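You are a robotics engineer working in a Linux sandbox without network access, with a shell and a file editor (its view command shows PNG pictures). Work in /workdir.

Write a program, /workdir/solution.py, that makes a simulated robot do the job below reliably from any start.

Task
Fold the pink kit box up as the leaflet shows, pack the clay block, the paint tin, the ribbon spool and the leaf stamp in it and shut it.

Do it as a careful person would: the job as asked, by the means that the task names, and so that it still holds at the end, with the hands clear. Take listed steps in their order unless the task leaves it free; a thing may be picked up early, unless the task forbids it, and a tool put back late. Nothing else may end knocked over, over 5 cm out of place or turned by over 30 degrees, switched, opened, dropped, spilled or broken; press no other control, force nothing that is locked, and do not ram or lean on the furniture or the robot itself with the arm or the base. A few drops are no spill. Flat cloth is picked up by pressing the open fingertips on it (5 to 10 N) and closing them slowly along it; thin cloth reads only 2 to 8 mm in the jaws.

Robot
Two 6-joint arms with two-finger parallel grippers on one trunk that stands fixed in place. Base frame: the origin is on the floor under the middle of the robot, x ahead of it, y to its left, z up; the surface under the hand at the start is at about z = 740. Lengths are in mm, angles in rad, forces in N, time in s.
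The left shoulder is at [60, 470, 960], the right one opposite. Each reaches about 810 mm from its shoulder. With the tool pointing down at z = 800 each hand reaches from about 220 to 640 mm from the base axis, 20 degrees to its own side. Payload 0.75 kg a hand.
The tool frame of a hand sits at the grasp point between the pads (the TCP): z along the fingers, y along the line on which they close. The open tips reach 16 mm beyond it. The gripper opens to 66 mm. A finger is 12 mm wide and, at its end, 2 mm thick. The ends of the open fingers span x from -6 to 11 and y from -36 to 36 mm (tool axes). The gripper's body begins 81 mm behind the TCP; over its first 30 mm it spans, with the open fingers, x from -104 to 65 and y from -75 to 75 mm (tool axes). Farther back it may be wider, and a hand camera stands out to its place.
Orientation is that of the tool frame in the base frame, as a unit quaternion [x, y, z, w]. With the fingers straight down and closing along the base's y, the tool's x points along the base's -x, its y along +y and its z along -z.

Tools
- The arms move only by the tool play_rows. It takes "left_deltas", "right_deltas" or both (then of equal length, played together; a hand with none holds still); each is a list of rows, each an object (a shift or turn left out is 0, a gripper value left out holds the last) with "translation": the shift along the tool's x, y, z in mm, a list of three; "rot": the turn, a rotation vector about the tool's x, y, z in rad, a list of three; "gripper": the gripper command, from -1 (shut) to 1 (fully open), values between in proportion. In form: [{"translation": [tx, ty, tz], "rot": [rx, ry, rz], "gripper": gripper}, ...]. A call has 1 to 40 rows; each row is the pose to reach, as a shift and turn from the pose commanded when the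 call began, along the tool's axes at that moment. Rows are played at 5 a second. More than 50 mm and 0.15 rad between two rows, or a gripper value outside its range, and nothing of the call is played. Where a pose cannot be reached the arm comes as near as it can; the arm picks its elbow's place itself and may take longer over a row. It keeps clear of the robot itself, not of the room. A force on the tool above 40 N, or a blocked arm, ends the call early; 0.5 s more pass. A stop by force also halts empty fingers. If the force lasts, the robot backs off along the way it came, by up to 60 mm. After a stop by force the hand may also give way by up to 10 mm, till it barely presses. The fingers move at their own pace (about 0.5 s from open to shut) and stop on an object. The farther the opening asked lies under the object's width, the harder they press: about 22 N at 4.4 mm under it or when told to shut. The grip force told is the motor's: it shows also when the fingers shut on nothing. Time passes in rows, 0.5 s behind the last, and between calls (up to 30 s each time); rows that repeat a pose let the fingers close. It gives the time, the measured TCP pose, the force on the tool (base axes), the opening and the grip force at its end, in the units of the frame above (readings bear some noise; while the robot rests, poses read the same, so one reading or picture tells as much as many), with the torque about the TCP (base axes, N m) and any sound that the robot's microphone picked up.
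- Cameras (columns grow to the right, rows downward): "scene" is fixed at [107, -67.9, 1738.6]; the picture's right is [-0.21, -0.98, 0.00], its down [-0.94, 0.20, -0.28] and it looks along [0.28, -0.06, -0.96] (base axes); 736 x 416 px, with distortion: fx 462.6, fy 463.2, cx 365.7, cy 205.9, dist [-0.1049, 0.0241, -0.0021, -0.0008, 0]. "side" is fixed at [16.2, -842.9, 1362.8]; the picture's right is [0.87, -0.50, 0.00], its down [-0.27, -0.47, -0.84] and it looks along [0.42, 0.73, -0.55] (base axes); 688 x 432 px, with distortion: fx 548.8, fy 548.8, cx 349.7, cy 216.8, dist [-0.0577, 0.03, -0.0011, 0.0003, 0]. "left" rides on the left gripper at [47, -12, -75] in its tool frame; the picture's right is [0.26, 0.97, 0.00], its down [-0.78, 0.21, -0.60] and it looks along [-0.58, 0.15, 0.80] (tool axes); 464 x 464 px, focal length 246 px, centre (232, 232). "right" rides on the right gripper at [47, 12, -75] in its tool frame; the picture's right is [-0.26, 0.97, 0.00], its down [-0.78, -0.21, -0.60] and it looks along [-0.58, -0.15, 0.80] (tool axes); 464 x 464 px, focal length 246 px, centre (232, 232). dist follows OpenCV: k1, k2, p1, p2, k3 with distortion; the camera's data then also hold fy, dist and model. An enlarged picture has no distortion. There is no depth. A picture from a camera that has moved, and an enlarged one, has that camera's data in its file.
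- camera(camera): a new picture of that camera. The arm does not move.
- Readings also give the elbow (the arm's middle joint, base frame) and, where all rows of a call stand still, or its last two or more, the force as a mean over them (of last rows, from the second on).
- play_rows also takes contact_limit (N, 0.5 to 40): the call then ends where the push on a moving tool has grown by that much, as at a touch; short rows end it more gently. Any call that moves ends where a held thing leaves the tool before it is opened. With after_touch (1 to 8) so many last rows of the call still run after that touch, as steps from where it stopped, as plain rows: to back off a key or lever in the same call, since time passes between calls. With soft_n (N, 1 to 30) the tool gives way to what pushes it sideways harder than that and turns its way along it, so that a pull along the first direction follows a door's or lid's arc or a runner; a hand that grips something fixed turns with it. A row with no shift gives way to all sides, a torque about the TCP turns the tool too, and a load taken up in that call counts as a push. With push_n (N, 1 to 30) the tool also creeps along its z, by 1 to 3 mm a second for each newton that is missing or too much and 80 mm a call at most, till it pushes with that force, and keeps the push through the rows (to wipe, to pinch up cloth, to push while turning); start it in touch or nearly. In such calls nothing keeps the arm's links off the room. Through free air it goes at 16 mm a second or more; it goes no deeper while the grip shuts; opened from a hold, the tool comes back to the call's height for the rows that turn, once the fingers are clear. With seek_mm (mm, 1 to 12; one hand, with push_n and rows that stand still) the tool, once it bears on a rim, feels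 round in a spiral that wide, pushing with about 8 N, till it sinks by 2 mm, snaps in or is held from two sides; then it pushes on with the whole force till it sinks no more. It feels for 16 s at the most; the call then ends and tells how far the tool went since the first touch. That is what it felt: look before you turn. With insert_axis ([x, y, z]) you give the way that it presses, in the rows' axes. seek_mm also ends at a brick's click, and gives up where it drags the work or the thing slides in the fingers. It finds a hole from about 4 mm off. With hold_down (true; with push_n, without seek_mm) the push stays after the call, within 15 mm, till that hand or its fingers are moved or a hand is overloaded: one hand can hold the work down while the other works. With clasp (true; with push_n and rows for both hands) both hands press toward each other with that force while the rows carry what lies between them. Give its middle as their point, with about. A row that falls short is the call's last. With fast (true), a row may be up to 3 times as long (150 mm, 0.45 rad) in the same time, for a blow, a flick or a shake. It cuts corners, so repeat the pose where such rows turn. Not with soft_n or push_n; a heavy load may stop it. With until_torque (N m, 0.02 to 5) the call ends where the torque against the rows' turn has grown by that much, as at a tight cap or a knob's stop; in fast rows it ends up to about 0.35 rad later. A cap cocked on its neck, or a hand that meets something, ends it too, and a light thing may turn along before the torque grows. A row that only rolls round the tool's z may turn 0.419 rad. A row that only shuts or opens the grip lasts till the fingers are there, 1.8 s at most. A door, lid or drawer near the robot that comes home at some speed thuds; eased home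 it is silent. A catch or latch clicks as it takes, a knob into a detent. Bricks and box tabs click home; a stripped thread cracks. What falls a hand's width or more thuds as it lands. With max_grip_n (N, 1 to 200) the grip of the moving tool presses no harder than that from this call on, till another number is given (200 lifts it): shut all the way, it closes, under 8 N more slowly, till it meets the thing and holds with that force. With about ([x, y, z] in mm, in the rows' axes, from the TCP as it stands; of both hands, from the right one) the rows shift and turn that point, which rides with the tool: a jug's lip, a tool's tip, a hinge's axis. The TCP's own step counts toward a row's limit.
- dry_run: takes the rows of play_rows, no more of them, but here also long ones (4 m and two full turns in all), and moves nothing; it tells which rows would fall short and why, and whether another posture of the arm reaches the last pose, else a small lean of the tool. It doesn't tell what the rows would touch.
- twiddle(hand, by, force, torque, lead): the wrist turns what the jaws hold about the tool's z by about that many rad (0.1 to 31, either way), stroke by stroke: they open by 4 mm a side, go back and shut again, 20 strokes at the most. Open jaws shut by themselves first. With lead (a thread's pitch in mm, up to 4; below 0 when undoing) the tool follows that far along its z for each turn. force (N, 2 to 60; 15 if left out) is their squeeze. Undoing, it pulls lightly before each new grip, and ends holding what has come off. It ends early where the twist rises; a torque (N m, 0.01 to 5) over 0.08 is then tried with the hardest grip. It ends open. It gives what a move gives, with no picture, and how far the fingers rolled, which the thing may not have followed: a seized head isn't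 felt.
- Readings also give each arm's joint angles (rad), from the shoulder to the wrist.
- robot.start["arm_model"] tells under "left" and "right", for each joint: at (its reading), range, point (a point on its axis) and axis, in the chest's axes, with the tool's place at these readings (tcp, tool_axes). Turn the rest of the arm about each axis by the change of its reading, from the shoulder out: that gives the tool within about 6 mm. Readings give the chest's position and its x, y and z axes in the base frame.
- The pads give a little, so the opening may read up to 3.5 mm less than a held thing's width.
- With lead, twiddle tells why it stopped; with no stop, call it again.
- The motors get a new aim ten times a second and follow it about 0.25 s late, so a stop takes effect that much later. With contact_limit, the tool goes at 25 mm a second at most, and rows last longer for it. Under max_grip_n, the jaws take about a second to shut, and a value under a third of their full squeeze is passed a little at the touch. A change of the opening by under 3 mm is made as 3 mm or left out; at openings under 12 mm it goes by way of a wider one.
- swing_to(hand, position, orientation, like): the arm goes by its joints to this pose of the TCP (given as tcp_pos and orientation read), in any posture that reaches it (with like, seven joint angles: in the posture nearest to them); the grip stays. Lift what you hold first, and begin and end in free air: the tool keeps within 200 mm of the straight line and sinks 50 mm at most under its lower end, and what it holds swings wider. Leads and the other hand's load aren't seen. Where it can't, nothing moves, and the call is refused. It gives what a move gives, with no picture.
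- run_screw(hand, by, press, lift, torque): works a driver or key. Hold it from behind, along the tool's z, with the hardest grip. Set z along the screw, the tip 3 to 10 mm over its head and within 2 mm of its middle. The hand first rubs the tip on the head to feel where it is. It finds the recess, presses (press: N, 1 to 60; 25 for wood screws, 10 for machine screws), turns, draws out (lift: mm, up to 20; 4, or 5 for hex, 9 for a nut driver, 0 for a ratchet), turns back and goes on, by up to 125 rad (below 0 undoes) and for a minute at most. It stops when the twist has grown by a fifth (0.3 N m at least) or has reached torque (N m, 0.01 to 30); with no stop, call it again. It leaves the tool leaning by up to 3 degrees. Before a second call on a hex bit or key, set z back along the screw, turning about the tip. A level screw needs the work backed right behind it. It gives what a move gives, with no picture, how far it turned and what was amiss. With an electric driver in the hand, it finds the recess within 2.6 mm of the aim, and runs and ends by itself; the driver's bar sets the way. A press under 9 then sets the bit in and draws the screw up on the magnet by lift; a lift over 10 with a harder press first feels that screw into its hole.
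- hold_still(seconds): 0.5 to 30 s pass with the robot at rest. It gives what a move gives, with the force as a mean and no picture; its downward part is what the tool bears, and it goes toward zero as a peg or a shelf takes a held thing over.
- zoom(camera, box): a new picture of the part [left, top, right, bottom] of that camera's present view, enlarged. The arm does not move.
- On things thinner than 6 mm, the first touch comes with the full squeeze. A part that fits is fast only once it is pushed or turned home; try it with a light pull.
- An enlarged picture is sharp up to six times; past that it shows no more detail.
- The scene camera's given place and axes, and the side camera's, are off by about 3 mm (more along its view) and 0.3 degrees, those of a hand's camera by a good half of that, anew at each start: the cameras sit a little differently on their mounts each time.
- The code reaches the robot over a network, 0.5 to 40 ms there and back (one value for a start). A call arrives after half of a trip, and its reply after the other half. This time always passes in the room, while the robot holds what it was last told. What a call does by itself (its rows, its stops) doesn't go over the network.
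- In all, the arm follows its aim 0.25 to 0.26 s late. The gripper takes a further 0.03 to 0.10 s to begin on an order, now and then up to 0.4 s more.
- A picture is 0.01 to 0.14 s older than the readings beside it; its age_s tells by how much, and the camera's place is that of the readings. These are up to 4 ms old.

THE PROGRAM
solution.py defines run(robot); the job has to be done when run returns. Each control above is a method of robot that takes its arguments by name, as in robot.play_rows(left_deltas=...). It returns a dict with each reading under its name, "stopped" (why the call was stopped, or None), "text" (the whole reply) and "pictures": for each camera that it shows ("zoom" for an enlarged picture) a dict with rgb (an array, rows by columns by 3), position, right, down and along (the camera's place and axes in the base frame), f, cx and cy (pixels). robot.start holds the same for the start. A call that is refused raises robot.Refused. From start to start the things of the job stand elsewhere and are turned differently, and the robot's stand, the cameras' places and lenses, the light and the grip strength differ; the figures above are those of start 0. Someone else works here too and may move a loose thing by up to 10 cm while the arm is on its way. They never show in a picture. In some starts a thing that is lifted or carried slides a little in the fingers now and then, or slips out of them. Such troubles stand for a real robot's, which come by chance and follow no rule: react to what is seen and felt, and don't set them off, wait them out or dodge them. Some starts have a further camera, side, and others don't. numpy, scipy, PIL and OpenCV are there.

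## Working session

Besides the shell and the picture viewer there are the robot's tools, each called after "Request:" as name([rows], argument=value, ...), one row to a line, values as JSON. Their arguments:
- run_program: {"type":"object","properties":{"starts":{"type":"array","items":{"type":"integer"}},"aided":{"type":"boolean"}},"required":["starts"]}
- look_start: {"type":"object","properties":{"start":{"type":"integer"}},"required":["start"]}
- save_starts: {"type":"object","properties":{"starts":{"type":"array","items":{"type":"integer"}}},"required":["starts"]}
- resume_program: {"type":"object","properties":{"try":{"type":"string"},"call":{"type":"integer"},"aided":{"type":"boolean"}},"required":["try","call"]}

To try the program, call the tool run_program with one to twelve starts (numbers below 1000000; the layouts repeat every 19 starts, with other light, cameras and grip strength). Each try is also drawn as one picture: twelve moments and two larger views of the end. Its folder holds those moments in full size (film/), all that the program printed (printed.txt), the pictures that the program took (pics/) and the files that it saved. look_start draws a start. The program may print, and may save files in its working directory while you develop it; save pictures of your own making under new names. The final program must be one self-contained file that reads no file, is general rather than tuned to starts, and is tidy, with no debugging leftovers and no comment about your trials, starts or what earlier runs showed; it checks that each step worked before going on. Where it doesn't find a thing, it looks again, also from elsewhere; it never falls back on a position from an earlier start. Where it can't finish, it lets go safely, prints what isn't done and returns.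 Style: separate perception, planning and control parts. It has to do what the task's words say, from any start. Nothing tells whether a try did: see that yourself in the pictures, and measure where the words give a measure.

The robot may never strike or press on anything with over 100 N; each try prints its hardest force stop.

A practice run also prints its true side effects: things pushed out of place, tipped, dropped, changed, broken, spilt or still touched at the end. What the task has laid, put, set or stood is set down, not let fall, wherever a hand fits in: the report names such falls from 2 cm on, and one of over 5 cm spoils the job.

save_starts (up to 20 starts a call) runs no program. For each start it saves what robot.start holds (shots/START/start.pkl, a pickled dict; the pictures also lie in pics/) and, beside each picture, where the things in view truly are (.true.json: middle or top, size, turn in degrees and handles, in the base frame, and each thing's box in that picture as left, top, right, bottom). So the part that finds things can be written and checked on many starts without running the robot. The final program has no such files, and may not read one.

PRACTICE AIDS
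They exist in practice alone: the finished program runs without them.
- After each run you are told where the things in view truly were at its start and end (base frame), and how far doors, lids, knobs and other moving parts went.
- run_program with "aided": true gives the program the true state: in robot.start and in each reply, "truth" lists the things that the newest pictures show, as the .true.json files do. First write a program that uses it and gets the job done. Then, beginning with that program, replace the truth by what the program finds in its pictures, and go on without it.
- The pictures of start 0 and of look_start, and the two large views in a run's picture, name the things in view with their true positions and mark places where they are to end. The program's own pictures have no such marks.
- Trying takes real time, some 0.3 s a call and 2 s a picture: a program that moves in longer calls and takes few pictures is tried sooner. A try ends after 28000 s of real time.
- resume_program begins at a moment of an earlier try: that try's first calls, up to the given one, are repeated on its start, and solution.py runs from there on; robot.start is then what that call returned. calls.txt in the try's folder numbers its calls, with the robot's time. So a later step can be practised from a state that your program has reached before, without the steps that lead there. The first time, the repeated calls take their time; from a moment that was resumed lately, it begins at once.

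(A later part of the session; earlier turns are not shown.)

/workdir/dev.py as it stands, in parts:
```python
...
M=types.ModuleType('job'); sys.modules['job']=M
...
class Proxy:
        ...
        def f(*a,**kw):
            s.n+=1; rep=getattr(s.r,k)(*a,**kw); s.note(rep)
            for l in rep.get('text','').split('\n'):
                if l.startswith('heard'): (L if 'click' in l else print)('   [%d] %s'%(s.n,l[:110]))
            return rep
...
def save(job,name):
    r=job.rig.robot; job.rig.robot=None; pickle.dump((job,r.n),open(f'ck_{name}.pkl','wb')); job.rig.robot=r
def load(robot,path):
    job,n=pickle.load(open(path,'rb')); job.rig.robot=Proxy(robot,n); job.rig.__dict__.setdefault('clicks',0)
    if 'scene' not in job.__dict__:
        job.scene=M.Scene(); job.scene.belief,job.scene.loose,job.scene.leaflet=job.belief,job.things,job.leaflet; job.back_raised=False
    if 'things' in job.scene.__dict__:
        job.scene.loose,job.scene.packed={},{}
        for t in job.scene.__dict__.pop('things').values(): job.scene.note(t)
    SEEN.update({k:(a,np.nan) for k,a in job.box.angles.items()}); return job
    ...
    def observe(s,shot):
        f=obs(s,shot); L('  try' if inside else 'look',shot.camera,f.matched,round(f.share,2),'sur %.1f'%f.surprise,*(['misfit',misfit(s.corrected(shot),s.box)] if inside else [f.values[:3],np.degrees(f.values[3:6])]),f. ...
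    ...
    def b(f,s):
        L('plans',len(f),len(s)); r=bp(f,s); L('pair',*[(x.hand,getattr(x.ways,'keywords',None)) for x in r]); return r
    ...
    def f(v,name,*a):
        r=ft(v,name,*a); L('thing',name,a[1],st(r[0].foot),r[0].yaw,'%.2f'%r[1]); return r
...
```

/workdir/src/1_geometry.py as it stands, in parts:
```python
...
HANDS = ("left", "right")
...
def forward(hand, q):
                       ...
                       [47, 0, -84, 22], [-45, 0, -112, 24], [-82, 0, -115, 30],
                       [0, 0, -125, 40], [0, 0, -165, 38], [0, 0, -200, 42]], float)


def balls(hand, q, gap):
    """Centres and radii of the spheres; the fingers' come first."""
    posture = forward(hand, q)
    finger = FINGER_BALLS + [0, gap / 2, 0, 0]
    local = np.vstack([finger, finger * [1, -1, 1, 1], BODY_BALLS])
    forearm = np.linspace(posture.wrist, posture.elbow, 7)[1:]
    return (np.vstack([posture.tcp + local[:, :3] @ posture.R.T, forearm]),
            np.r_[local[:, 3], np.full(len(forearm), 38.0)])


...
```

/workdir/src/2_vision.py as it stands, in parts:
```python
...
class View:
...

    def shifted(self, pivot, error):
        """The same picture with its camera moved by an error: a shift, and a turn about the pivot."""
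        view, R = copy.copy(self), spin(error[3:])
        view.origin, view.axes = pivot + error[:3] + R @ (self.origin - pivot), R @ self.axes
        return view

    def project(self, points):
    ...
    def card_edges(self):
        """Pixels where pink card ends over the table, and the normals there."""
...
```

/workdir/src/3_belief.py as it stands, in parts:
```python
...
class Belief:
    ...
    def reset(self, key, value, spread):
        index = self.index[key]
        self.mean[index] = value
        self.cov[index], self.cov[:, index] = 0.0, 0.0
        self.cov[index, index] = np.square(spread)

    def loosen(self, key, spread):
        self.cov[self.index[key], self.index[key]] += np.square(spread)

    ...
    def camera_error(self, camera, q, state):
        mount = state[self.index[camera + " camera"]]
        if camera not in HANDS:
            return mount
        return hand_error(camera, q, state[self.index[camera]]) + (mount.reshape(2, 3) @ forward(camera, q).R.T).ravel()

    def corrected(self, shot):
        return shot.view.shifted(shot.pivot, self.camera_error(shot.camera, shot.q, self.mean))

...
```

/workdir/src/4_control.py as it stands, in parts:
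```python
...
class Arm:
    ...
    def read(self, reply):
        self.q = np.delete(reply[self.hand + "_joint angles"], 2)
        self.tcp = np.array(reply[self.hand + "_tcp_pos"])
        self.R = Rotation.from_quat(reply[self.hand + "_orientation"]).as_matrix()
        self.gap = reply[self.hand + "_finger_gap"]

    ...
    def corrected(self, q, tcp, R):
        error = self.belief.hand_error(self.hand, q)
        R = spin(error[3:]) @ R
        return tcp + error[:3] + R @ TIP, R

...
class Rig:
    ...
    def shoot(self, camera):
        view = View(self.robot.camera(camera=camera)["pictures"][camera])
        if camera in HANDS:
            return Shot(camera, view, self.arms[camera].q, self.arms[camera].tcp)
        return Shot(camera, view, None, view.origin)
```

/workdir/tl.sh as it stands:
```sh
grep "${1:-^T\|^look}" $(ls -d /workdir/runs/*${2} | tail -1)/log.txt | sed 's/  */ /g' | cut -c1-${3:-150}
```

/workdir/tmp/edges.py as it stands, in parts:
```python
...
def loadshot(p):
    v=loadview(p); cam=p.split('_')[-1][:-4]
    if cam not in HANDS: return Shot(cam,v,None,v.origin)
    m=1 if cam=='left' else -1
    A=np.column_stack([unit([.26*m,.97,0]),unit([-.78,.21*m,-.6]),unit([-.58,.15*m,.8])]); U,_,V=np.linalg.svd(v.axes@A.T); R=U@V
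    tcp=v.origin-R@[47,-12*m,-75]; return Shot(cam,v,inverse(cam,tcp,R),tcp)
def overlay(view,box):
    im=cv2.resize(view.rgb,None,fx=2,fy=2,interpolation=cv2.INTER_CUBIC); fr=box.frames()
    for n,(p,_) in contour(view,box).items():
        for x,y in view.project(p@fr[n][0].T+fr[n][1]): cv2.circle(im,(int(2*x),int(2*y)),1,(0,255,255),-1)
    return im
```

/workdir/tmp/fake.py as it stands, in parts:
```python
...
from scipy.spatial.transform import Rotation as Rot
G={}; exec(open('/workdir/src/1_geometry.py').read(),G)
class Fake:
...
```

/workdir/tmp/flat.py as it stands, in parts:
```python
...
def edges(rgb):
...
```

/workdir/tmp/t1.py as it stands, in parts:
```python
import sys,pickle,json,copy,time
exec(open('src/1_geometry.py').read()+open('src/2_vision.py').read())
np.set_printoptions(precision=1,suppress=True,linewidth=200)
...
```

```bash
cd /workdir; for s in 1 3 5 6; do echo == $s; grep "^look.*POOR" runs/062_start$s/log.txt | sed 's/  */ /g' | cut -c1-60 | head -3; done; for s in 0 5 6; do echo == $s; grep -B3 -A1 "T STOP" runs/062_start$s/log.txt | sed 's/  */ /g; s/a move ended early: stopped in//; s/the force on the tool.*//' | cut -c1-210 | head -17; done
```

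```text
== 1
look left 523 0.54 sur 4.5 [2.2 2.7 1. ] [ 0. 0. -0.] [-0.2 
look right 369 0.54 sur 4.1 [1.9 2.1 0.8] [ 0.1 -0.1 0. ] [-
== 3
look right 306 0.41 sur 2.0 [1.2 0.4 0.5] [ 0. -0. -0.1] [-1
look right 319 0.42 sur 1.5 [ 0.7 -0.2 0.5] [ 0. -0.1 -0.1] 
look right 373 0.46 sur 1.3 [ 0.5 -0.3 0.6] [ 0. -0. -0.1] [
== 5
look left 41 0.1 sur 0.8 [-0. 0.1 0. ] [0. 0. 0.] [ 0. -0. -
look right 102 0.14 sur 1.1 [ 0.2 0.5 -0.1] [ 0. -0. -0.] [-
look left 76 0.3 sur 2.1 [-0.1 0.8 -0.1] [ 0. -0. -0.1] [ 0.
== 6
look right 364 0.54 sur 4.3 [1.9 1.9 0.5] [ 0.1 -0.1 -0.1] [
== 0
#200 left n=2 tip [311.1 236.3] z27.9 miss [ 3.8 9.7 -6.7] gap 66.1 right n=2 tip [178.3 363.2] z6.9 miss [-1.1 -3.2 -1.5] gap 39.2 side-=89 side+=89 frontE-=91 frontE+=90 front=89 top=92 inner=24
#201 left n=2 tip [312.5 245.5] z28.0 miss [ 5.5 10.3 -7. ] gap 66.1 right n=2 tip [178.3 363.2] z6.9 miss [-1.1 -3.2 -1.5] gap 39.2 side-=89 side+=89 frontE-=91 frontE+=90 front=89 top=92 inner=23
#202 left n=2 tip [299.7 245.8] z28.2 miss [ 5. 8.9 -6.8] gap 43.8 right n=2 tip [178.1 363.2] z6.9 miss [-1.2 -3.3 -1.5] gap 39.2 side-=90 side+=90 frontE-=93 frontE+=93 front=91 top=91 inner=24
T STOP  row 1 (left hand): the held thing left the tool; the commanded pose is now the measured one
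#203 left n=1 tip [301.8 246.8] z25.6 miss [-0.1 -0.3 0.5] gap 40.2 right n=1 tip [177.9 363.5] z7.3 miss [-0.1 -0.3 -0.3] gap 39.5 side-=90 side+=90 frontE-=91 frontE+=91 front=89 top=96 inner=27
T STOP  row 2 (left hand): the held thing left the tool; the commanded pose is now the measured one
#204 left n=2 tip [302. 246.5] z25.6 miss [ 0.2 -0.2 0.4] gap 39.9 right n=2 tip [177.9 363.5] z7.5 miss [-0.2 0. 0.1] gap 39.5 side-=90 side+=90 frontE-=91 frontE+=91 front=89 top=96 inner=26
#205 left n=2 tip [301.5 247.3] z24.6 miss [ 6.4 7.5 -5.3] gap 39.9 right n=2 tip [177.6 363.5] z7.3 miss [-1.4 -3.9 -1. ] gap 39.5 side-=90 side+=90 frontE-=91 frontE+=91 front=89 top=97 inner=27
T STOP  row 2 (left hand): the held thing left the tool; the commanded pose is now the measured one
#206 left n=2 tip [302.7 245.9] z21.3 miss [0.1 0.3 0.5] gap 36.4 right n=2 tip [177.5 363.6] z7.4 miss [ 0.4 -0.3 0.2] gap 39.9 side-=90 side+=90 frontE-=91 frontE+=90 front=89 top=97 inner=36
--
#271 left n=2 tip [320.1 234.8] z18.8 miss [ 22.2 33.1 -10.2] gap 40.9 right n=2 tip [176.7 367.8] z7.5 miss [ 2.4 -9.8 -0.9] gap 40.9 side-=92 side+=67 frontE-=89 frontE+=110 front=57 top=62 inner=43
#272 left n=1 tip [320. 235.4] z18.5 miss [22.5 32.6 -8.3] gap 41.6 right n=1 tip [176.7 368.1] z7.4 miss [ 2.5 -10. -1. ] gap 40.6 side-=92 side+=67 frontE-=89 frontE+=111 front=57 top=63 inner=42
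#273 left n=1 tip [319.7 236.4] z18.1 miss [23. 31.6 -6.6] gap 41.6 right n=1 tip [176.4 368.4] z7.3 miss [ 2.6 -10.4 -1.1] gap 40.6 side-=92 side+=67 frontE-=89 frontE+=111 front=57 top=65 inner=41
T STOP  row 2 (left hand): 
#274 left n=2 tip [321.3 237.6] z16.5 miss [0.6 0.5 0.6] gap 41.6 right n=2 tip [176.2 368.9] z7.9 miss [-0.1 0.2 0. ] gap 40.9 side-=92 side+=66 frontE-=89 frontE+=100 front=54 top=62 inner=41
--
== 5
#194 left n=2 tip [293.8 231.1] z58.6 miss [28.4 3.5 28.3] gap 46.8 right n=2 tip [179.5 365.6] z8.7 miss [ 1.7 -3.6 0.4] gap 39.2 side-=88 side+=90 frontE-=90 frontE+=90 front=90 top=53 inner=12
#195 left n=1 tip [293.6 231.2] z58.6 miss [28.3 4.2 28.3] gap 46.8 right n=1 tip [179.5 365.6] z8.6 miss [ 1.7 -3.6 0.3] gap 39.2 side-=88 side+=90 frontE-=90 frontE+=90 front=91 top=53 inner=12
#196 left n=1 tip [293.4 231.3] z58.6 miss [28.3 4.8 28.3] gap 46.8 right n=1 tip [179.4 365.6] z8.6 miss [ 1.7 -3.7 0.3] gap 39.2 side-=88 side+=91 frontE-=90 frontE+=90 front=90 top=53 inner=12
T STOP  row 2 (left hand): 
#197 left n=2 tip [292.7 233.6] z58.0 miss [0.3 0.4 0. ] gap 48.0 right n=2 tip [179.4 365.7] z8.8 miss [0.4 0.2 0.5] gap 39.6 side-=88 side+=92 frontE-=90 frontE+=90 front=90 top=55 inner=10
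--
#241 left n=2 tip [314.3 234. ] z26.9 miss [ 5. 9.5 -6. ] gap 65.6 right n=2 tip [182.8 360.7] z9.1 miss [ 0.7 -2.5 0.8] gap 39.6 side-=91 side+=90 frontE-=90 frontE+=90 front=90 top=98 inner=16
#242 left n=2 tip [315.7 242.7] z27.2 miss [ 5.6 10.4 -6.7] gap 66.0 right n=2 tip [182.8 360.7] z9.1 miss [ 0.7 -2.5 0.8] gap 39.6 side-=91 side+=90 frontE-=90 frontE+=90 front=90 top=98 inner=15
#243 left n=2 tip [306.2 243.1] z27.8 miss [ 6.5 11. -6.6] gap 43.6 right n=2 tip [182.8 360.6] z9.1 miss [ 0.6 -2.4 0.8] gap 39.6 side-=91 side+=90 frontE-=90 frontE+=90 front=90 top=98 inner=17
T STOP  row 1 (left hand): the held thing left the tool; the commanded pose is now the measured one
#244 left n=1 tip [307.6 245. ] z24.6 miss [ 0.7 -0.3 0.8] gap 39.6 right n=1 tip [182.4 360.8] z9.2 miss [-0.2 -0.1 -0.1] gap 40.0 side-=91 side+=90 frontE-=90 frontE+=90 front=90 top=97 inner=26
#245 left n=3 tip [307. 245.] z24.7 miss [ 7.9 9.8 -4.8] gap 40.4 right n=3 tip [182.3 360.9] z9.1 miss [ 0.5 -3. 0.7] gap 40.0 side-=91 side+=90 frontE-=90 frontE+=90 front=90 top=97 inner=25
T STOP  row 2 (left hand): the held thing left the tool; the commanded pose is now the measured one
#246 left n=2 tip [308.6 245.1] z20.4 miss [-0.1 -0.1 0.6] gap 36.4 right n=2 tip [182.2 360.9] z9.2 miss [-0. -0.4 0.4] gap 40.0 side-=91 side+=90 frontE-=90 frontE+=90 front=90 top=98 inner=35
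== 6
look left 710 0.96 sur 0.8 [ 0.2 -0.3 -0.3] [-0. 0.1 0. ] [-0.1 0.3 0. -0. ] 
#83 right n=9 tip [221.2 360.1] z6.2 miss [-2.7 -2.6 1.5] gap 0.0 side-=69
#84 left n=10 tip [229.9 234.6] z6.1 miss [ 0.9 -1.7 3.8] gap 66.1 right n=10 tip [221.5 360.5] z6.1 miss [-2.2 -2.7 1.4] gap 0.0 side-=69
T STOP  row 2 (right hand): 
#85 left n=18 tip [230. 235.1] z8.2 miss [-0.2 -0. 0.1] gap 65.9 right n=18 tip [223.4 361.4] z8.7 miss [-0.3 -0.5 -0.3] gap 0.0 side-=68
--
look left 672 0.95 sur 0.8 [ 0.2 -0.3 -0.3] [-0.1 0.1 0. ] [ 0. 0.2 -0. -0.2 -0. ] 
#98 right n=9 tip [215.3 361.2] z5.9 miss [-2.7 -0.3 1.2] gap 0.0 side-=68
#99 left n=10 tip [223.6 237.1] z5.9 miss [ 0.4 -1.8 3.6] gap 66.1 right n=10 tip [215.2 361.5] z5.8 miss [-2.5 -0.6 1.1] gap 0.0 side-=68
T STOP  row 13 (right hand): 
#100 left n=18 tip [215.4 237. ] z21.7 miss [-0. 0.3 -0.2] gap 65.9 right n=18 tip [216.9 365.3] z8.5 miss [ 0.4 -0.1 0.4] gap 0.0 side-=68
--
#150 right n=10 tip [121.8 390.3] z66.0 miss [4. 0.4 1.2] gap 0.0 side-=62 side+=63 frontE-=66 frontE+=69
look left 543 0.98 sur 0.8 [ 0.4 0.4 -0. ] [ 0. -0.1 0. ] [-0.1 -0.4 -0. -0. -0.1 -0.4 -0. ] 
#152 left n=9 tip [291.4 290.8] z5.0 miss [1.2 1. 2.2] gap 0.0 right n=9 tip [114.7 387.9] z2.9 miss [-2.5 -2.6 0.1] gap 0.0 side-=62 side+=63 frontE-=66 frontE+=69
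T STOP  row 10 (right hand): 
#153 left n=12 tip [326.6 252.1] z9.0 miss [0.1 0.5 0.1] gap 0.0 right n=12 tip [153.8 349.3] z3.2 miss [ 0.3 -0.3 0.2] gap 0.4 side-=62 side+=63 frontE-=65 frontE+=68
```

```bash
cd /workdir && ls runs/062_start3/pics | grep "right.png" | tail -3; ls runs/062_start1/pics | grep "left.png" | tr '\n' ' '; grep -n "POOR" runs/062_start1/log.txt | grep look | head -2; grep -B2 "^look left.*POOR" runs/062_start1/log.txt | head -3 | cut -c1-200
```

```text
286_right.png
292_right.png
296_right.png
000_left.png 009_left.png 011_left.png 014_left.png 016_left.png 034_left.png 047_left.png 077_left.png 100_left.png 108_left.png 112_left.png 117_left.png 132_left.png 139_left.png 145_left.png 152_left.png 162_left.png 167_left.png 171_left.png 179_left.png 230_left.png 238_left.png 242_left.png 246_left.png 251_left.png 253_left.png 257_left.png 261_left.png 264_left.png 272_left.png 285_left.png 292_left.png 299_left.png 305_left.png 313_left.png 317_left.png 321_left.png 337_left.png 353_left.png 359_left.png 371_left.png 385_left.png 391_left.png 396_left.png 399_left.png 403_left.png 409_left.png 414_left.png 419_left.png 422_left.png 452_left.png 465_left.png 375:look left 523 0.54 sur 4.5 [2.2 2.7 1. ] [ 0.  0. -0.] [-0.2 -0.6 -0.1 10.6  0.   0.4 -0.2 -0.9 -0.3] POOR
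424:look right 369 0.54 sur 4.1 [1.9 2.1 0.8] [ 0.1 -0.1  0. ] [-1.8 -2.4 -0.6] POOR
#213 left n=12 tip [320.2 291.3] z77.7 miss [-1.2  0.   0.7] gap 34.0 side-=88 side+=88 frontE-=90 frontE+=90 front=90 top=75 inner=104
#214 left n=15 tip [317.6 292.1] z74.7 miss [-1.1 -1.  -1.3] gap 0.0 side-=88 side+=88 frontE-=90 frontE+=90 front=90 top=75 inner=104
look left 523 0.54 sur 4.5 [2.2 2.7 1. ] [ 0.  0. -0.] [-0.2 -0.6 -0.1 10.6  0.   0.4 -0.2 -0.9 -0.3] POOR
```

```bash
cd /workdir && cat > tmp/t_fit.py <<'EOF'
"""t_fit.py run:ck:pic[:folds] ... : refit and draw"""
import sys; args=sys.argv[1:]; __name__='x'; exec(open('/workdir/tmp/edges.py').read()); M.L=L=lambda *a:None
outs=[]
for a in args:
    run,ck,pic,*folds=a.split(':',3); job,_=pickle.load(open(f'/workdir/runs/{run}/ck_{ck}.pkl','rb')); b=job.scene.belief; sh=loadshot(f'/workdir/runs/{run}/pics/{pic}.png'); b.loosen('box',[3,3,1.5])
    for k,v in (eval(folds[0]) if folds else {}).items(): b.reset(k,v,3)
    M.Fit.good=True; f=b.observe(sh); print(f.matched,round(f.share,2),round(f.surprise,1),f.values); v=b.corrected(sh); im=overlay(v,b.box)
    for x,y in v.card_edges()[0]: im[int(2*y),int(2*x)]=(255,255,0)
    outs.append(im[:640])
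Image.fromarray(np.hstack(outs)).save('/tmp/e.png')
EOF
cd /tmp; python3 /workdir/tmp/t_fit.py 062_start3:roll:296_right "062_start1:front:246_left:ROLLED"
```

```text
295 0.58 0.9 [ 0.3  0.1  0.1 -0.  -0.  -0.  -2.8 -0.2 -0.2]
180 0.97 1.6 [-0.2  0.2 -0.4  0.   0.  -0.   2.7 -2.5 -0.8 -0.1 -0.   0.   0.  -2.4  0.   0. ]
```

View /tmp/e.png

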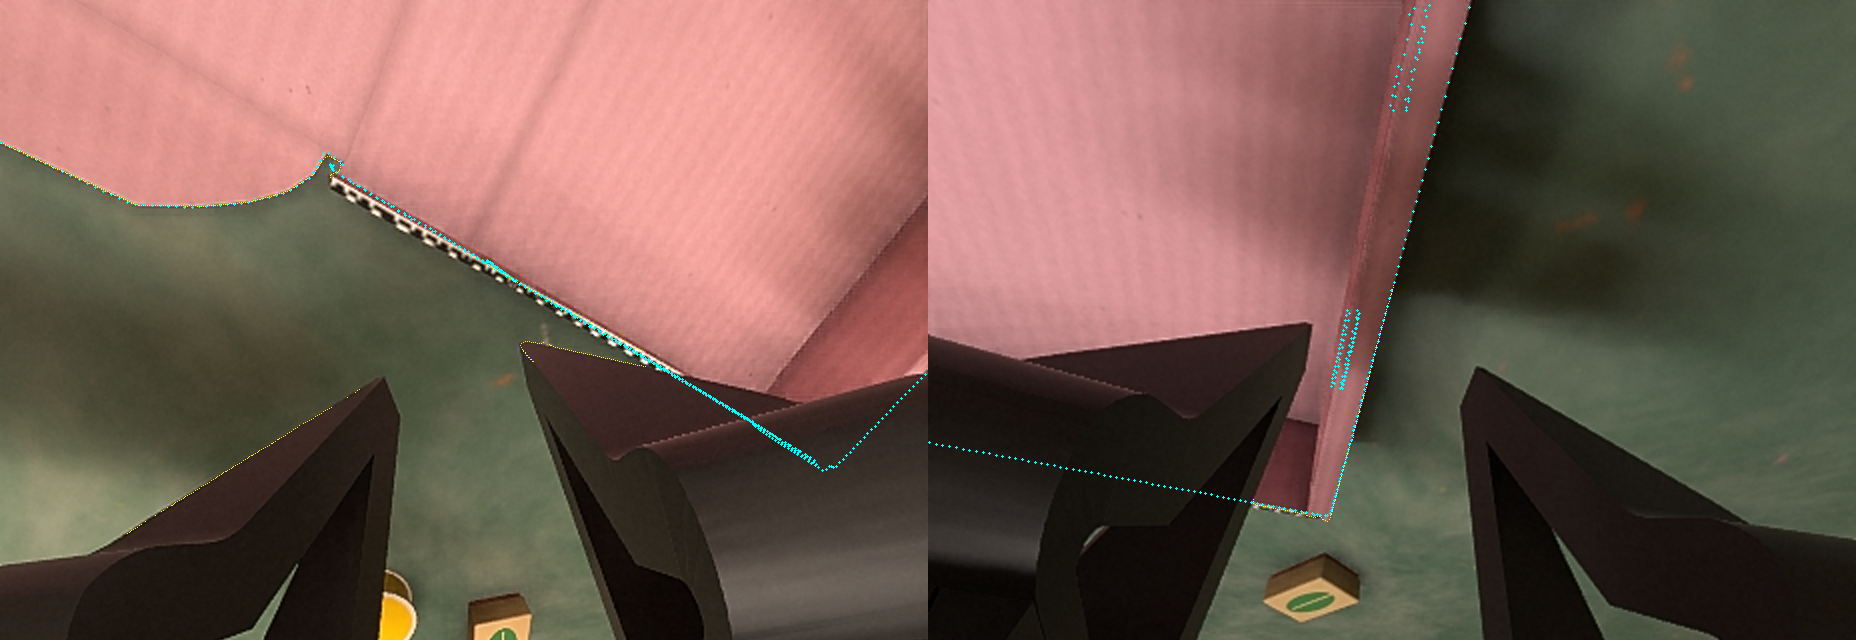

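```bash
cd /workdir && python3 - <<'EOF'
p='src/1_geometry.py'; s=open(p).read()
s=s.replace('''def balls(hand, q, gap):''','''FINGER_HULL = np.array([(x, y, z) for xs, ys, z in (((-6, 12), (-3, 5), 19), ((-30, 30), (-3, 29), -47), ((-30, 30), (-3, 29), -64))
                        for x in xs for y in ys], float)


def balls(hand, q, gap):''').replace('''[0, 0, -200, 42]], float)


FINGER_HULL''','''[0, 0, -200, 42]], float)
FINGER_HULL''')
open(p,'w').write(s)
p='src/2_vision.py'; s=open(p).read()
s=s.replace('''    def shifted(self, pivot, error):''','''    def hide(self, points):
        """Count the pixels of a convex body neither as card nor as table."""
        covered = np.zeros(self.pink.shape, np.uint8)
        cv2.fillConvexPoly(covered, cv2.convexHull(np.round(self.project(points)).astype(np.int32)), 1)
        self.pink, self.green = self.pink & (covered == 0), self.green & (covered == 0)

    def shifted(self, pivot, error):''')
open(p,'w').write(s)
p='src/4_control.py'; s=open(p).read()
s=s.replace('''        if camera in HANDS:
            return Shot(camera, view, self.arms[camera].q, self.arms[camera].tcp)
        return Shot(camera, view, None, view.origin)''','''        if camera not in HANDS:
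            return Shot(camera, view, None, view.origin)
        arm = self.arms[camera]
        for side in (1, -1):
            view.hide(arm.tcp + ((FINGER_HULL + [0, arm.gap / 2, 0]) * [1, side, 1]) @ arm.R.T)
        return Shot(camera, view, arm.q, arm.tcp)''')
open(p,'w').write(s)
EOF
cat > tmp/t_hull.py <<'EOF'
__name__='x'; exec(open('/workdir/tmp/edges.py').read()); outs=[]
for p,gap in (('062_start3/pics/296_right',28),('062_start1/pics/246_left',34),('059_start3/pics/123_left',0),('062_start1/pics/009_left',66)):
    sh=loadshot(f'/workdir/runs/{p}.png'); v=sh.view; R=forward(sh.camera,sh.q).R; v.pink[:]=True
    for side in (1,-1): v.hide(sh.pivot+((FINGER_HULL+[0,gap/2,0])*[1,side,1])@R.T)
    im=v.rgb.astype(int); im[~v.pink]+=[0,0,90]; outs.append(np.clip(im,0,255).astype(np.uint8))
Image.fromarray(np.hstack(outs)).save('/tmp/e.png')
EOF
cd /tmp; python3 /workdir/tmp/t_hull.py; cd /workdir; F='s/  */ /g; s/ right n=.*gap [0-9.]*//; s/left n=[0-9]* //; s/frontE/E/g; s/a move ended early: stopped in//; s/; the comm.*//'; awk '/STAGE roll/,0' runs/062_start0/log.txt | grep -v "try\|thing 9\|^thing" | sed "$F" | cut -c1-140 | sed -n '8,52p'
```

```text
#173 side-=86 side+=59 E-=85 E+=68 front=45
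#174 tip [360.2 194.2] z48.5 miss [-3. -0.8 -1.4] gap 54.9 side-=86 side+=59 E-=85 E+=68 front=54
#175 tip [351.6 195.3] z53.8 miss [-3.1 -1.1 -1.2] gap 57.7 side-=86 side+=59 E-=86 E+=73 front=61
#176 tip [340.8 196. ] z57.8 miss [-3.3 -1.8 -0.8] gap 64.0 side-=86 side+=59 E-=87 E+=78 front=70
#177 tip [330.3 196.9] z61.0 miss [-2.1 -1.9 0. ] gap 64.0 side-=86 side+=59 E-=88 E+=82 front=77 top=2
#178 tip [318.5 195.2] z60.0 miss [-2.1 -0.2 -3.2] gap 64.0 side-=86 side+=59 E-=89 E+=87 front=85 top=3
#179 tip [316.2 205.9] z65.0 miss [-2.4 -2.3 0. ] gap 64.0 side-=86 side+=70 E-=89 E+=88 front=86 top=3 inner=2
#180 tip [315.9 213.1] z64.2 miss [-4.1 -2.2 0.5] gap 64.0 side-=86 side+=78 E-=89 E+=89 front=87 top=3 inner=2
#181 tip [317.8 222.8] z63.2 miss [-3.4 -1.8 0.3] gap 64.4 side-=86 side+=91 E-=89 E+=89 front=86 top=3 inner=2
#182 tip [303.9 222.6] z62.2 miss [-4.9 -2.7 -0.5] gap 64.4 side-=86 side+=91 E-=90 E+=90 front=91 top=13 inner=11
#183 tip [300.3 221.6] z58.9 miss [-6.4 -2.3 -1.3] gap 62.3 side-=86 side+=92 E-=90 E+=90 front=91 top=24 inner=13
#184 tip [297.7 220.8] z55.0 miss [-7.6 -1.2 -3.3] gap 58.4 side-=86 side+=92 E-=91 E+=90 front=91 top=36 inner=13
#185 tip [296.5 221. ] z48.9 miss [-5.9 2.3 -7.8] gap 55.6 side-=86 side+=92 E-=92 E+=90 front=91 top=51 inner=12
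#186 tip [296.5 221.2] z49.1 miss [ -5.4 4.5 -10.9] gap 55.6 side-=86 side+=91 E-=92 E+=90 front=91 top=51 inner=12
#187 tip [295.5 221.5] z50.7 miss [ -5.5 5.7 -12.5] gap 56.3 side-=86 side+=91 E-=92 E+=90 front=91 top=51 inner=11
#188 tip [292.1 222.6] z48.4 miss [ -2.9 8.2 -13. ] gap 51.4 side-=87 side+=92 E-=93 E+=90 front=91 top=63 inner=11
#189 tip [292. 222.8] z48.4 miss [ -1.2 10.1 -14.2] gap 51.8 side-=87 side+=92 E-=93 E+=90 front=91 top=63 inner=11
#190 tip [291.4 223.1] z48.6 miss [ 0.3 11.4 -15.1] gap 52.1 side-=87 side+=92 E-=93 E+=90 front=91 top=64 inner=10
#191 tip [287.6 223.4] z49.7 miss [ 1.8 12.6 -10.1] gap 47.9 side-=87 side+=92 E-=93 E+=90 front=90 top=67 inner=14
#192 tip [287. 224.4] z49.8 miss [ 3.6 12.9 -7.4] gap 48.6 side-=87 side+=92 E-=93 E+=90 front=90 top=67 inner=14
#193 tip [285.8 224.9] z47.7 miss [ 4.6 12.6 -6.8] gap 49.0 side-=87 side+=92 E-=93 E+=90 front=90 top=69 inner=16
#194 tip [281.3 224.2] z38.7 miss [ 3.2 11.2 -5.7] gap 48.6 side-=87 side+=92 E-=93 E+=90 front=90 top=70 inner=31
#195 tip [282. 220.2] z33.4 miss [ 5. 4.7 -1.8] gap 66.1 side-=88 side+=89 E-=94 E+=90 front=90 top=80 inner=27
#196 tip [283.7 214.6] z26.8 miss [ 3.1 5.6 -5.5] gap 66.1 side-=89 side+=89 E-=93 E+=90 front=90 top=90 inner=27
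#197 tip [292.6 216. ] z27.9 miss [ 2. 6.5 -5.5] gap 66.1 side-=89 side+=89 E-=92 E+=90 front=89 top=91 inner=25
#198 tip [300.6 221. ] z27.9 miss [ 1.9 7.6 -6. ] gap 66.1 side-=89 side+=89 E-=92 E+=90 front=89 top=91 inner=25
#199 tip [306.6 228.1] z28.2 miss [ 2.5 8.4 -6.1] gap 66.1 side-=89 side+=89 E-=92 E+=90 front=89 top=92 inner=24
#200 tip [311.1 236.3] z27.9 miss [ 3.8 9.7 -6.7] gap 66.1 side-=89 side+=89 E-=91 E+=90 front=89 top=92 inner=24
#201 tip [312.5 245.5] z28.0 miss [ 5.5 10.3 -7. ] gap 66.1 side-=89 side+=89 E-=91 E+=90 front=89 top=92 inner=23
#202 tip [299.7 245.8] z28.2 miss [ 5. 8.9 -6.8] gap 43.8 side-=90 side+=90 E-=93 E+=93 front=91 top=91 inner=24
T STOP  row 1 (left hand): the held thing left the tool
#203 tip [301.8 246.8] z25.6 miss [-0.1 -0.3 0.5] gap 40.2 side-=90 side+=90 E-=91 E+=91 front=89 top=96 inner=27
T STOP  row 2 (left hand): the held thing left the tool
#204 tip [302. 246.5] z25.6 miss [ 0.2 -0.2 0.4] gap 39.9 side-=90 side+=90 E-=91 E+=91 front=89 top=96 inner=26
#205 tip [301.5 247.3] z24.6 miss [ 6.4 7.5 -5.3] gap 39.9 side-=90 side+=90 E-=91 E+=91 front=89 top=97 inner=27
T STOP  row 2 (left hand): the held thing left the tool
#206 tip [302.7 245.9] z21.3 miss [0.1 0.3 0.5] gap 36.4 side-=90 side+=90 E-=91 E+=90 front=89 top=97 inner=36
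#207 tip [302.1 244.9] z21.0 miss [ 4.6 7.2 -4.9] gap 36.4 side-=90 side+=90 E-=90 E+=90 front=89 top=97 inner=36
#208 tip [301.8 245.4] z20.5 miss [4.2 6.2 0.2] gap 36.4 side-=90 side+=90 E-=90 E+=90 front=90 top=97 inner=38
#209 tip [302.1 246. ] z17.6 miss [4.5 5.2 0.6] gap 35.7 side-=90 side+=90 E-=90 E+=90 front=90 top=98 inner=41
#210 tip [301.8 246.7] z15.4 miss [4.8 3.7 4. ] gap 35.7 side-=90 side+=90 E-=90 E+=90 front=90 top=98 inner=43
#211 tip [302.1 245.9] z11.3 miss [4.6 3.2 2.5] gap 35.7 side-=90 side+=90 E-=90 E+=90 front=90 top=98 inner=47
#212 tip [302. 246.1] z9.9 miss [4.7 2.2 4.3] gap 36.0 side-=90 side+=90 E-=90 E+=90 front=90 top=98 inner=48
#213 tip [312.4 249.1] z16.1 miss [ 2.4 -3.8 8.1] gap 16.4 side-=88 side+=88 E-=90 E+=90 front=89 top=78 inner=90
#214 tip [311.6 254. ] z88.3 miss [ 2.9 -4.1 14.3] gap 29.7 side-=86 side+=69 E-=86 E+=78 front=49 top=54 inner=43
```

View /tmp/e.png

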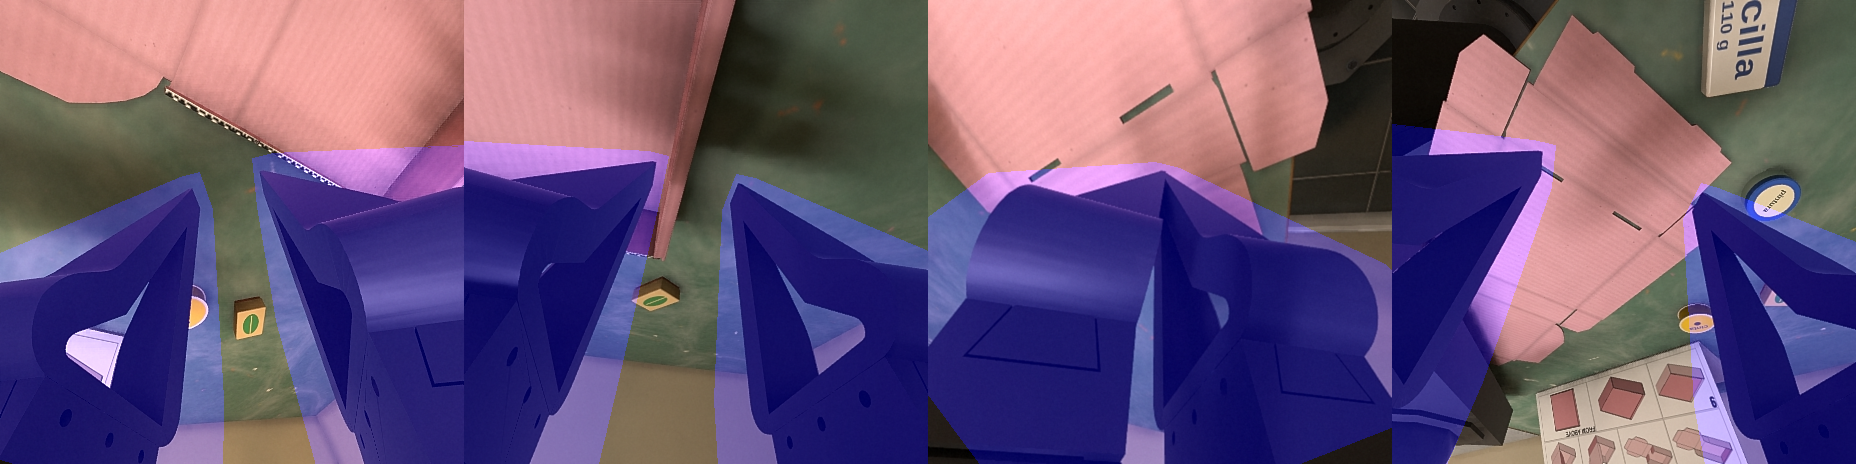

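```bash
cd /workdir && sed -i 's/(((-6, 12), (-3, 5), 19), ((-30, 30), (-3, 29), -47), ((-30, 30), (-3, 29), -64))/(((-5, 11), (-2, 4), 18), ((-28, 28), (-2, 27), -47), ((-28, 28), (-2, 27), -62))/' src/1_geometry.py; F='s/  */ /g; s/ right n=.*gap [0-9.]*//; s/left n=[0-9]* //; s/frontE/E/g; s/a move ended early: stopped in//; s/; the comm.*//'; awk '/STAGE roll/,0' runs/062_start0/log.txt | grep -v "try\|thing 9\|^thing" | sed "$F" | cut -c1-140 | sed -n '53,82p'; sed -n 176,200p src/1_geometry.py; grep -h "gripper_force" -r runs/062_start0/*.txt | head -1; ls runs/062_start0
```

```text
#215 side-=72 side+=69 E-=86 E+=78 front=49 top=54 inner=43
chose True 4 {'side+': 63, 'side-': 72, 'front ear+': 70, 'front ear-': 72, 'front': 48, 'top': 60, 'inner': 38}
#219 tip [435.7 27.9] z168.6 miss [-2.2 -1.6 -1.4] gap 65.5 side-=72 side+=69 E-=86 E+=78 front=49 top=54 inner=43
#221 side-=72 side+=69 E-=86 E+=78 front=49 top=54 inner=43
chose True 5 {'side+': 68, 'side-': 71, 'front ear+': 60, 'front ear-': 74, 'front': 48, 'top': 60, 'inner': 38}
plans 4 13
pair ('left', {'along': -42, 'lean': 10, 'flip': -1}) ('right', {'along': -45, 'lean': -20, 'flip': 1})
#223 side-=72 side+=69 E-=86 E+=78 front=49 top=54 inner=43
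#224 tip [348.7 191.2] z82.3 miss [-2.5 1.6 -2.9] gap 54.6 side-=72 side+=69 E-=86 E+=78 front=49 top=54 inner=43
look left 389 0.97 sur 1.0 [ 0.1 0.7 -0. ] [ 0. -0. 0.] [-0.1 -0.3 -0. 0.1 -1.7 0.9 0.4 -0.1 -1.3 -0.6] 
look right 214 0.93 sur 1.4 [ 0.8 -0.4 0.4] [ 0. -0. -0.] [-0.4 0.3 0. -0. 0. 0. 0.3 0.6 -0.7 1.3] 
#227 side-=88 side+=69 E-=86 E+=78 front=49 top=54 inner=43
#228 tip [317.2 191.9] z45.5 miss [ 0.7 3.5 -4.7] gap 54.9 side-=89 side+=68 E-=87 E+=85 front=54 top=54 inner=42
#229 tip [314. 194.4] z47.5 miss [ 0.4 1.4 -5.5] gap 54.6 side-=89 side+=68 E-=87 E+=84 front=54 top=54 inner=42
#230 tip [308.3 195.8] z53.8 miss [ 1.5 0. -1.1] gap 51.4 side-=89 side+=67 E-=87 E+=82 front=53 top=54 inner=41
#231 tip [305. 195.7] z53.5 miss [3. 0. 0.9] gap 49.0 side-=89 side+=67 E-=87 E+=94 front=61 top=54 inner=41
#232 tip [298.7 194.9] z51.9 miss [ 2.4 -1. 2.5] gap 49.0 side-=89 side+=69 E-=88 E+=110 front=72 top=53 inner=40
#233 tip [293.4 194.5] z50.1 miss [ 1.9 -1.8 4.5] gap 49.0 side-=89 side+=74 E-=89 E+=126 front=82 top=54 inner=40
#234 tip [291.5 201.2] z48.0 miss [-1.4 -2.3 4.2] gap 49.3 side-=89 side+=78 E-=89 E+=133 front=85 top=54 inner=40
#235 tip [294.7 212.1] z48.0 miss [-0. -2.1 4.9] gap 49.3 side-=89 side+=78 E-=89 E+=133 front=86 top=54 inner=40
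#236 tip [295.4 218.4] z44.6 miss [-1.5 -0. 2. ] gap 49.3 side-=89 side+=87 E-=89 E+=127 front=80 top=60 inner=44
#237 tip [294.3 212.7] z49.3 miss [-14.7 -3.2 -10.6] gap 62.6 side-=89 side+=72 E-=86 E+=78 front=49 top=56 inner=44
#238 tip [299.7 216.2] z53.7 miss [-13.3 -3.8 -11. ] gap 62.6 side-=89 side+=76 E-=86 E+=75 front=48 top=55 inner=44
#239 tip [303.1 217.7] z56.8 miss [-14.6 -3.8 -12.6] gap 63.0 side-=90 side+=77 E-=87 E+=76 front=48 top=55 inner=44
#240 tip [302.8 220.9] z63.4 miss [-13.6 -4.1 -6.8] gap 62.6 side-=90 side+=83 E-=87 E+=80 front=46 top=55 inner=44
#241 tip [303.4 223. ] z63.5 miss [-11.7 -5.5 -4.6] gap 62.6 side-=90 side+=86 E-=87 E+=83 front=46 top=55 inner=44
#242 tip [303.9 221.2] z54.8 miss [-10. -2.2 -8.7] gap 59.8 side-=90 side+=82 E-=87 E+=79 front=46 top=55 inner=44
#243 tip [301.8 219.2] z46.2 miss [ -8.2 3. -15.9] gap 55.3 side-=90 side+=77 E-=87 E+=75 front=46 top=55 inner=44
#244 tip [299. 219.4] z48.3 miss [ -8.6 4.7 -18.6] gap 55.6 side-=90 side+=78 E-=87 E+=76 front=46 top=55 inner=44
#245 tip [296.3 220.7] z50.7 miss [ -9.2 4.3 -18.7] gap 55.6 side-=90 side+=81 E-=87 E+=78 front=46 top=55 inner=44
        "inner": panel("top", (147, 0), (1, 0), across([(193, 29.5), (196, 31.5), (196, 62), (193, 64),
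                                                        (193, 81), (147, 84)])),
        "back": panel("base", (-91.5, 0), (-1, 0), across([(-91.5, 86.5), (-140, 86.5)])),
        "lid": panel("back", (-140, 0), (-1, 0), across([(-140, 83), (-312.5, 83)])),
        "flap": panel("lid", (-312.5, 0), (-1, 0), across([(-312.5, 80), (-352.5, 68)])),
    }
    pairs = [
        ("side", "base", (0, 86.5), (0, 1), [(-88.5, 86.5), (88.5, 86.5), (88.5, 134.5), (-88.5, 134.5)]),
        ("front ear", "side", (88.5, 110), (1, 0),
         [(88.5, 90), (148.5, 90), (148.5, 123), (128, 133), (88.5, 133)]),
        ("back ear", "side", (-88.5, 110), (-1, 0),
         [(-88.5, 90), (-88.5, 133), (-123.5, 133), (-143.5, 123), (-143.5, 90)]),
        ("wing", "lid", (-226, 82.5), (0, 1), [(-146, 82.5), (-147, 91), (-152, 99), (-162, 108), (-176, 117),
                                               (-190, 123.5), (-290, 124), (-306, 82.5)]),
    ]
    for (name, parent, hinge, outward, outline), (mark, sign) in itertools.product(pairs, SIGN.items()):
        panels[name + mark] = panel(parent + mark if parent == "side" else parent, np.multiply(hinge, (1, sign)),
                                    np.multiply(outward, (1, sign)), np.multiply(outline, (1, sign)))
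    return panels


PANELS = box_panels()


class Box:
calls.txt
ck_begin.pkl
ck_fear+.pkl
ck_fear-.pkl
ck_front.pkl
ck_side+.pkl
ck_side-.pkl
film
film.png
log.txt
pics
printed.txt
solution.py
```

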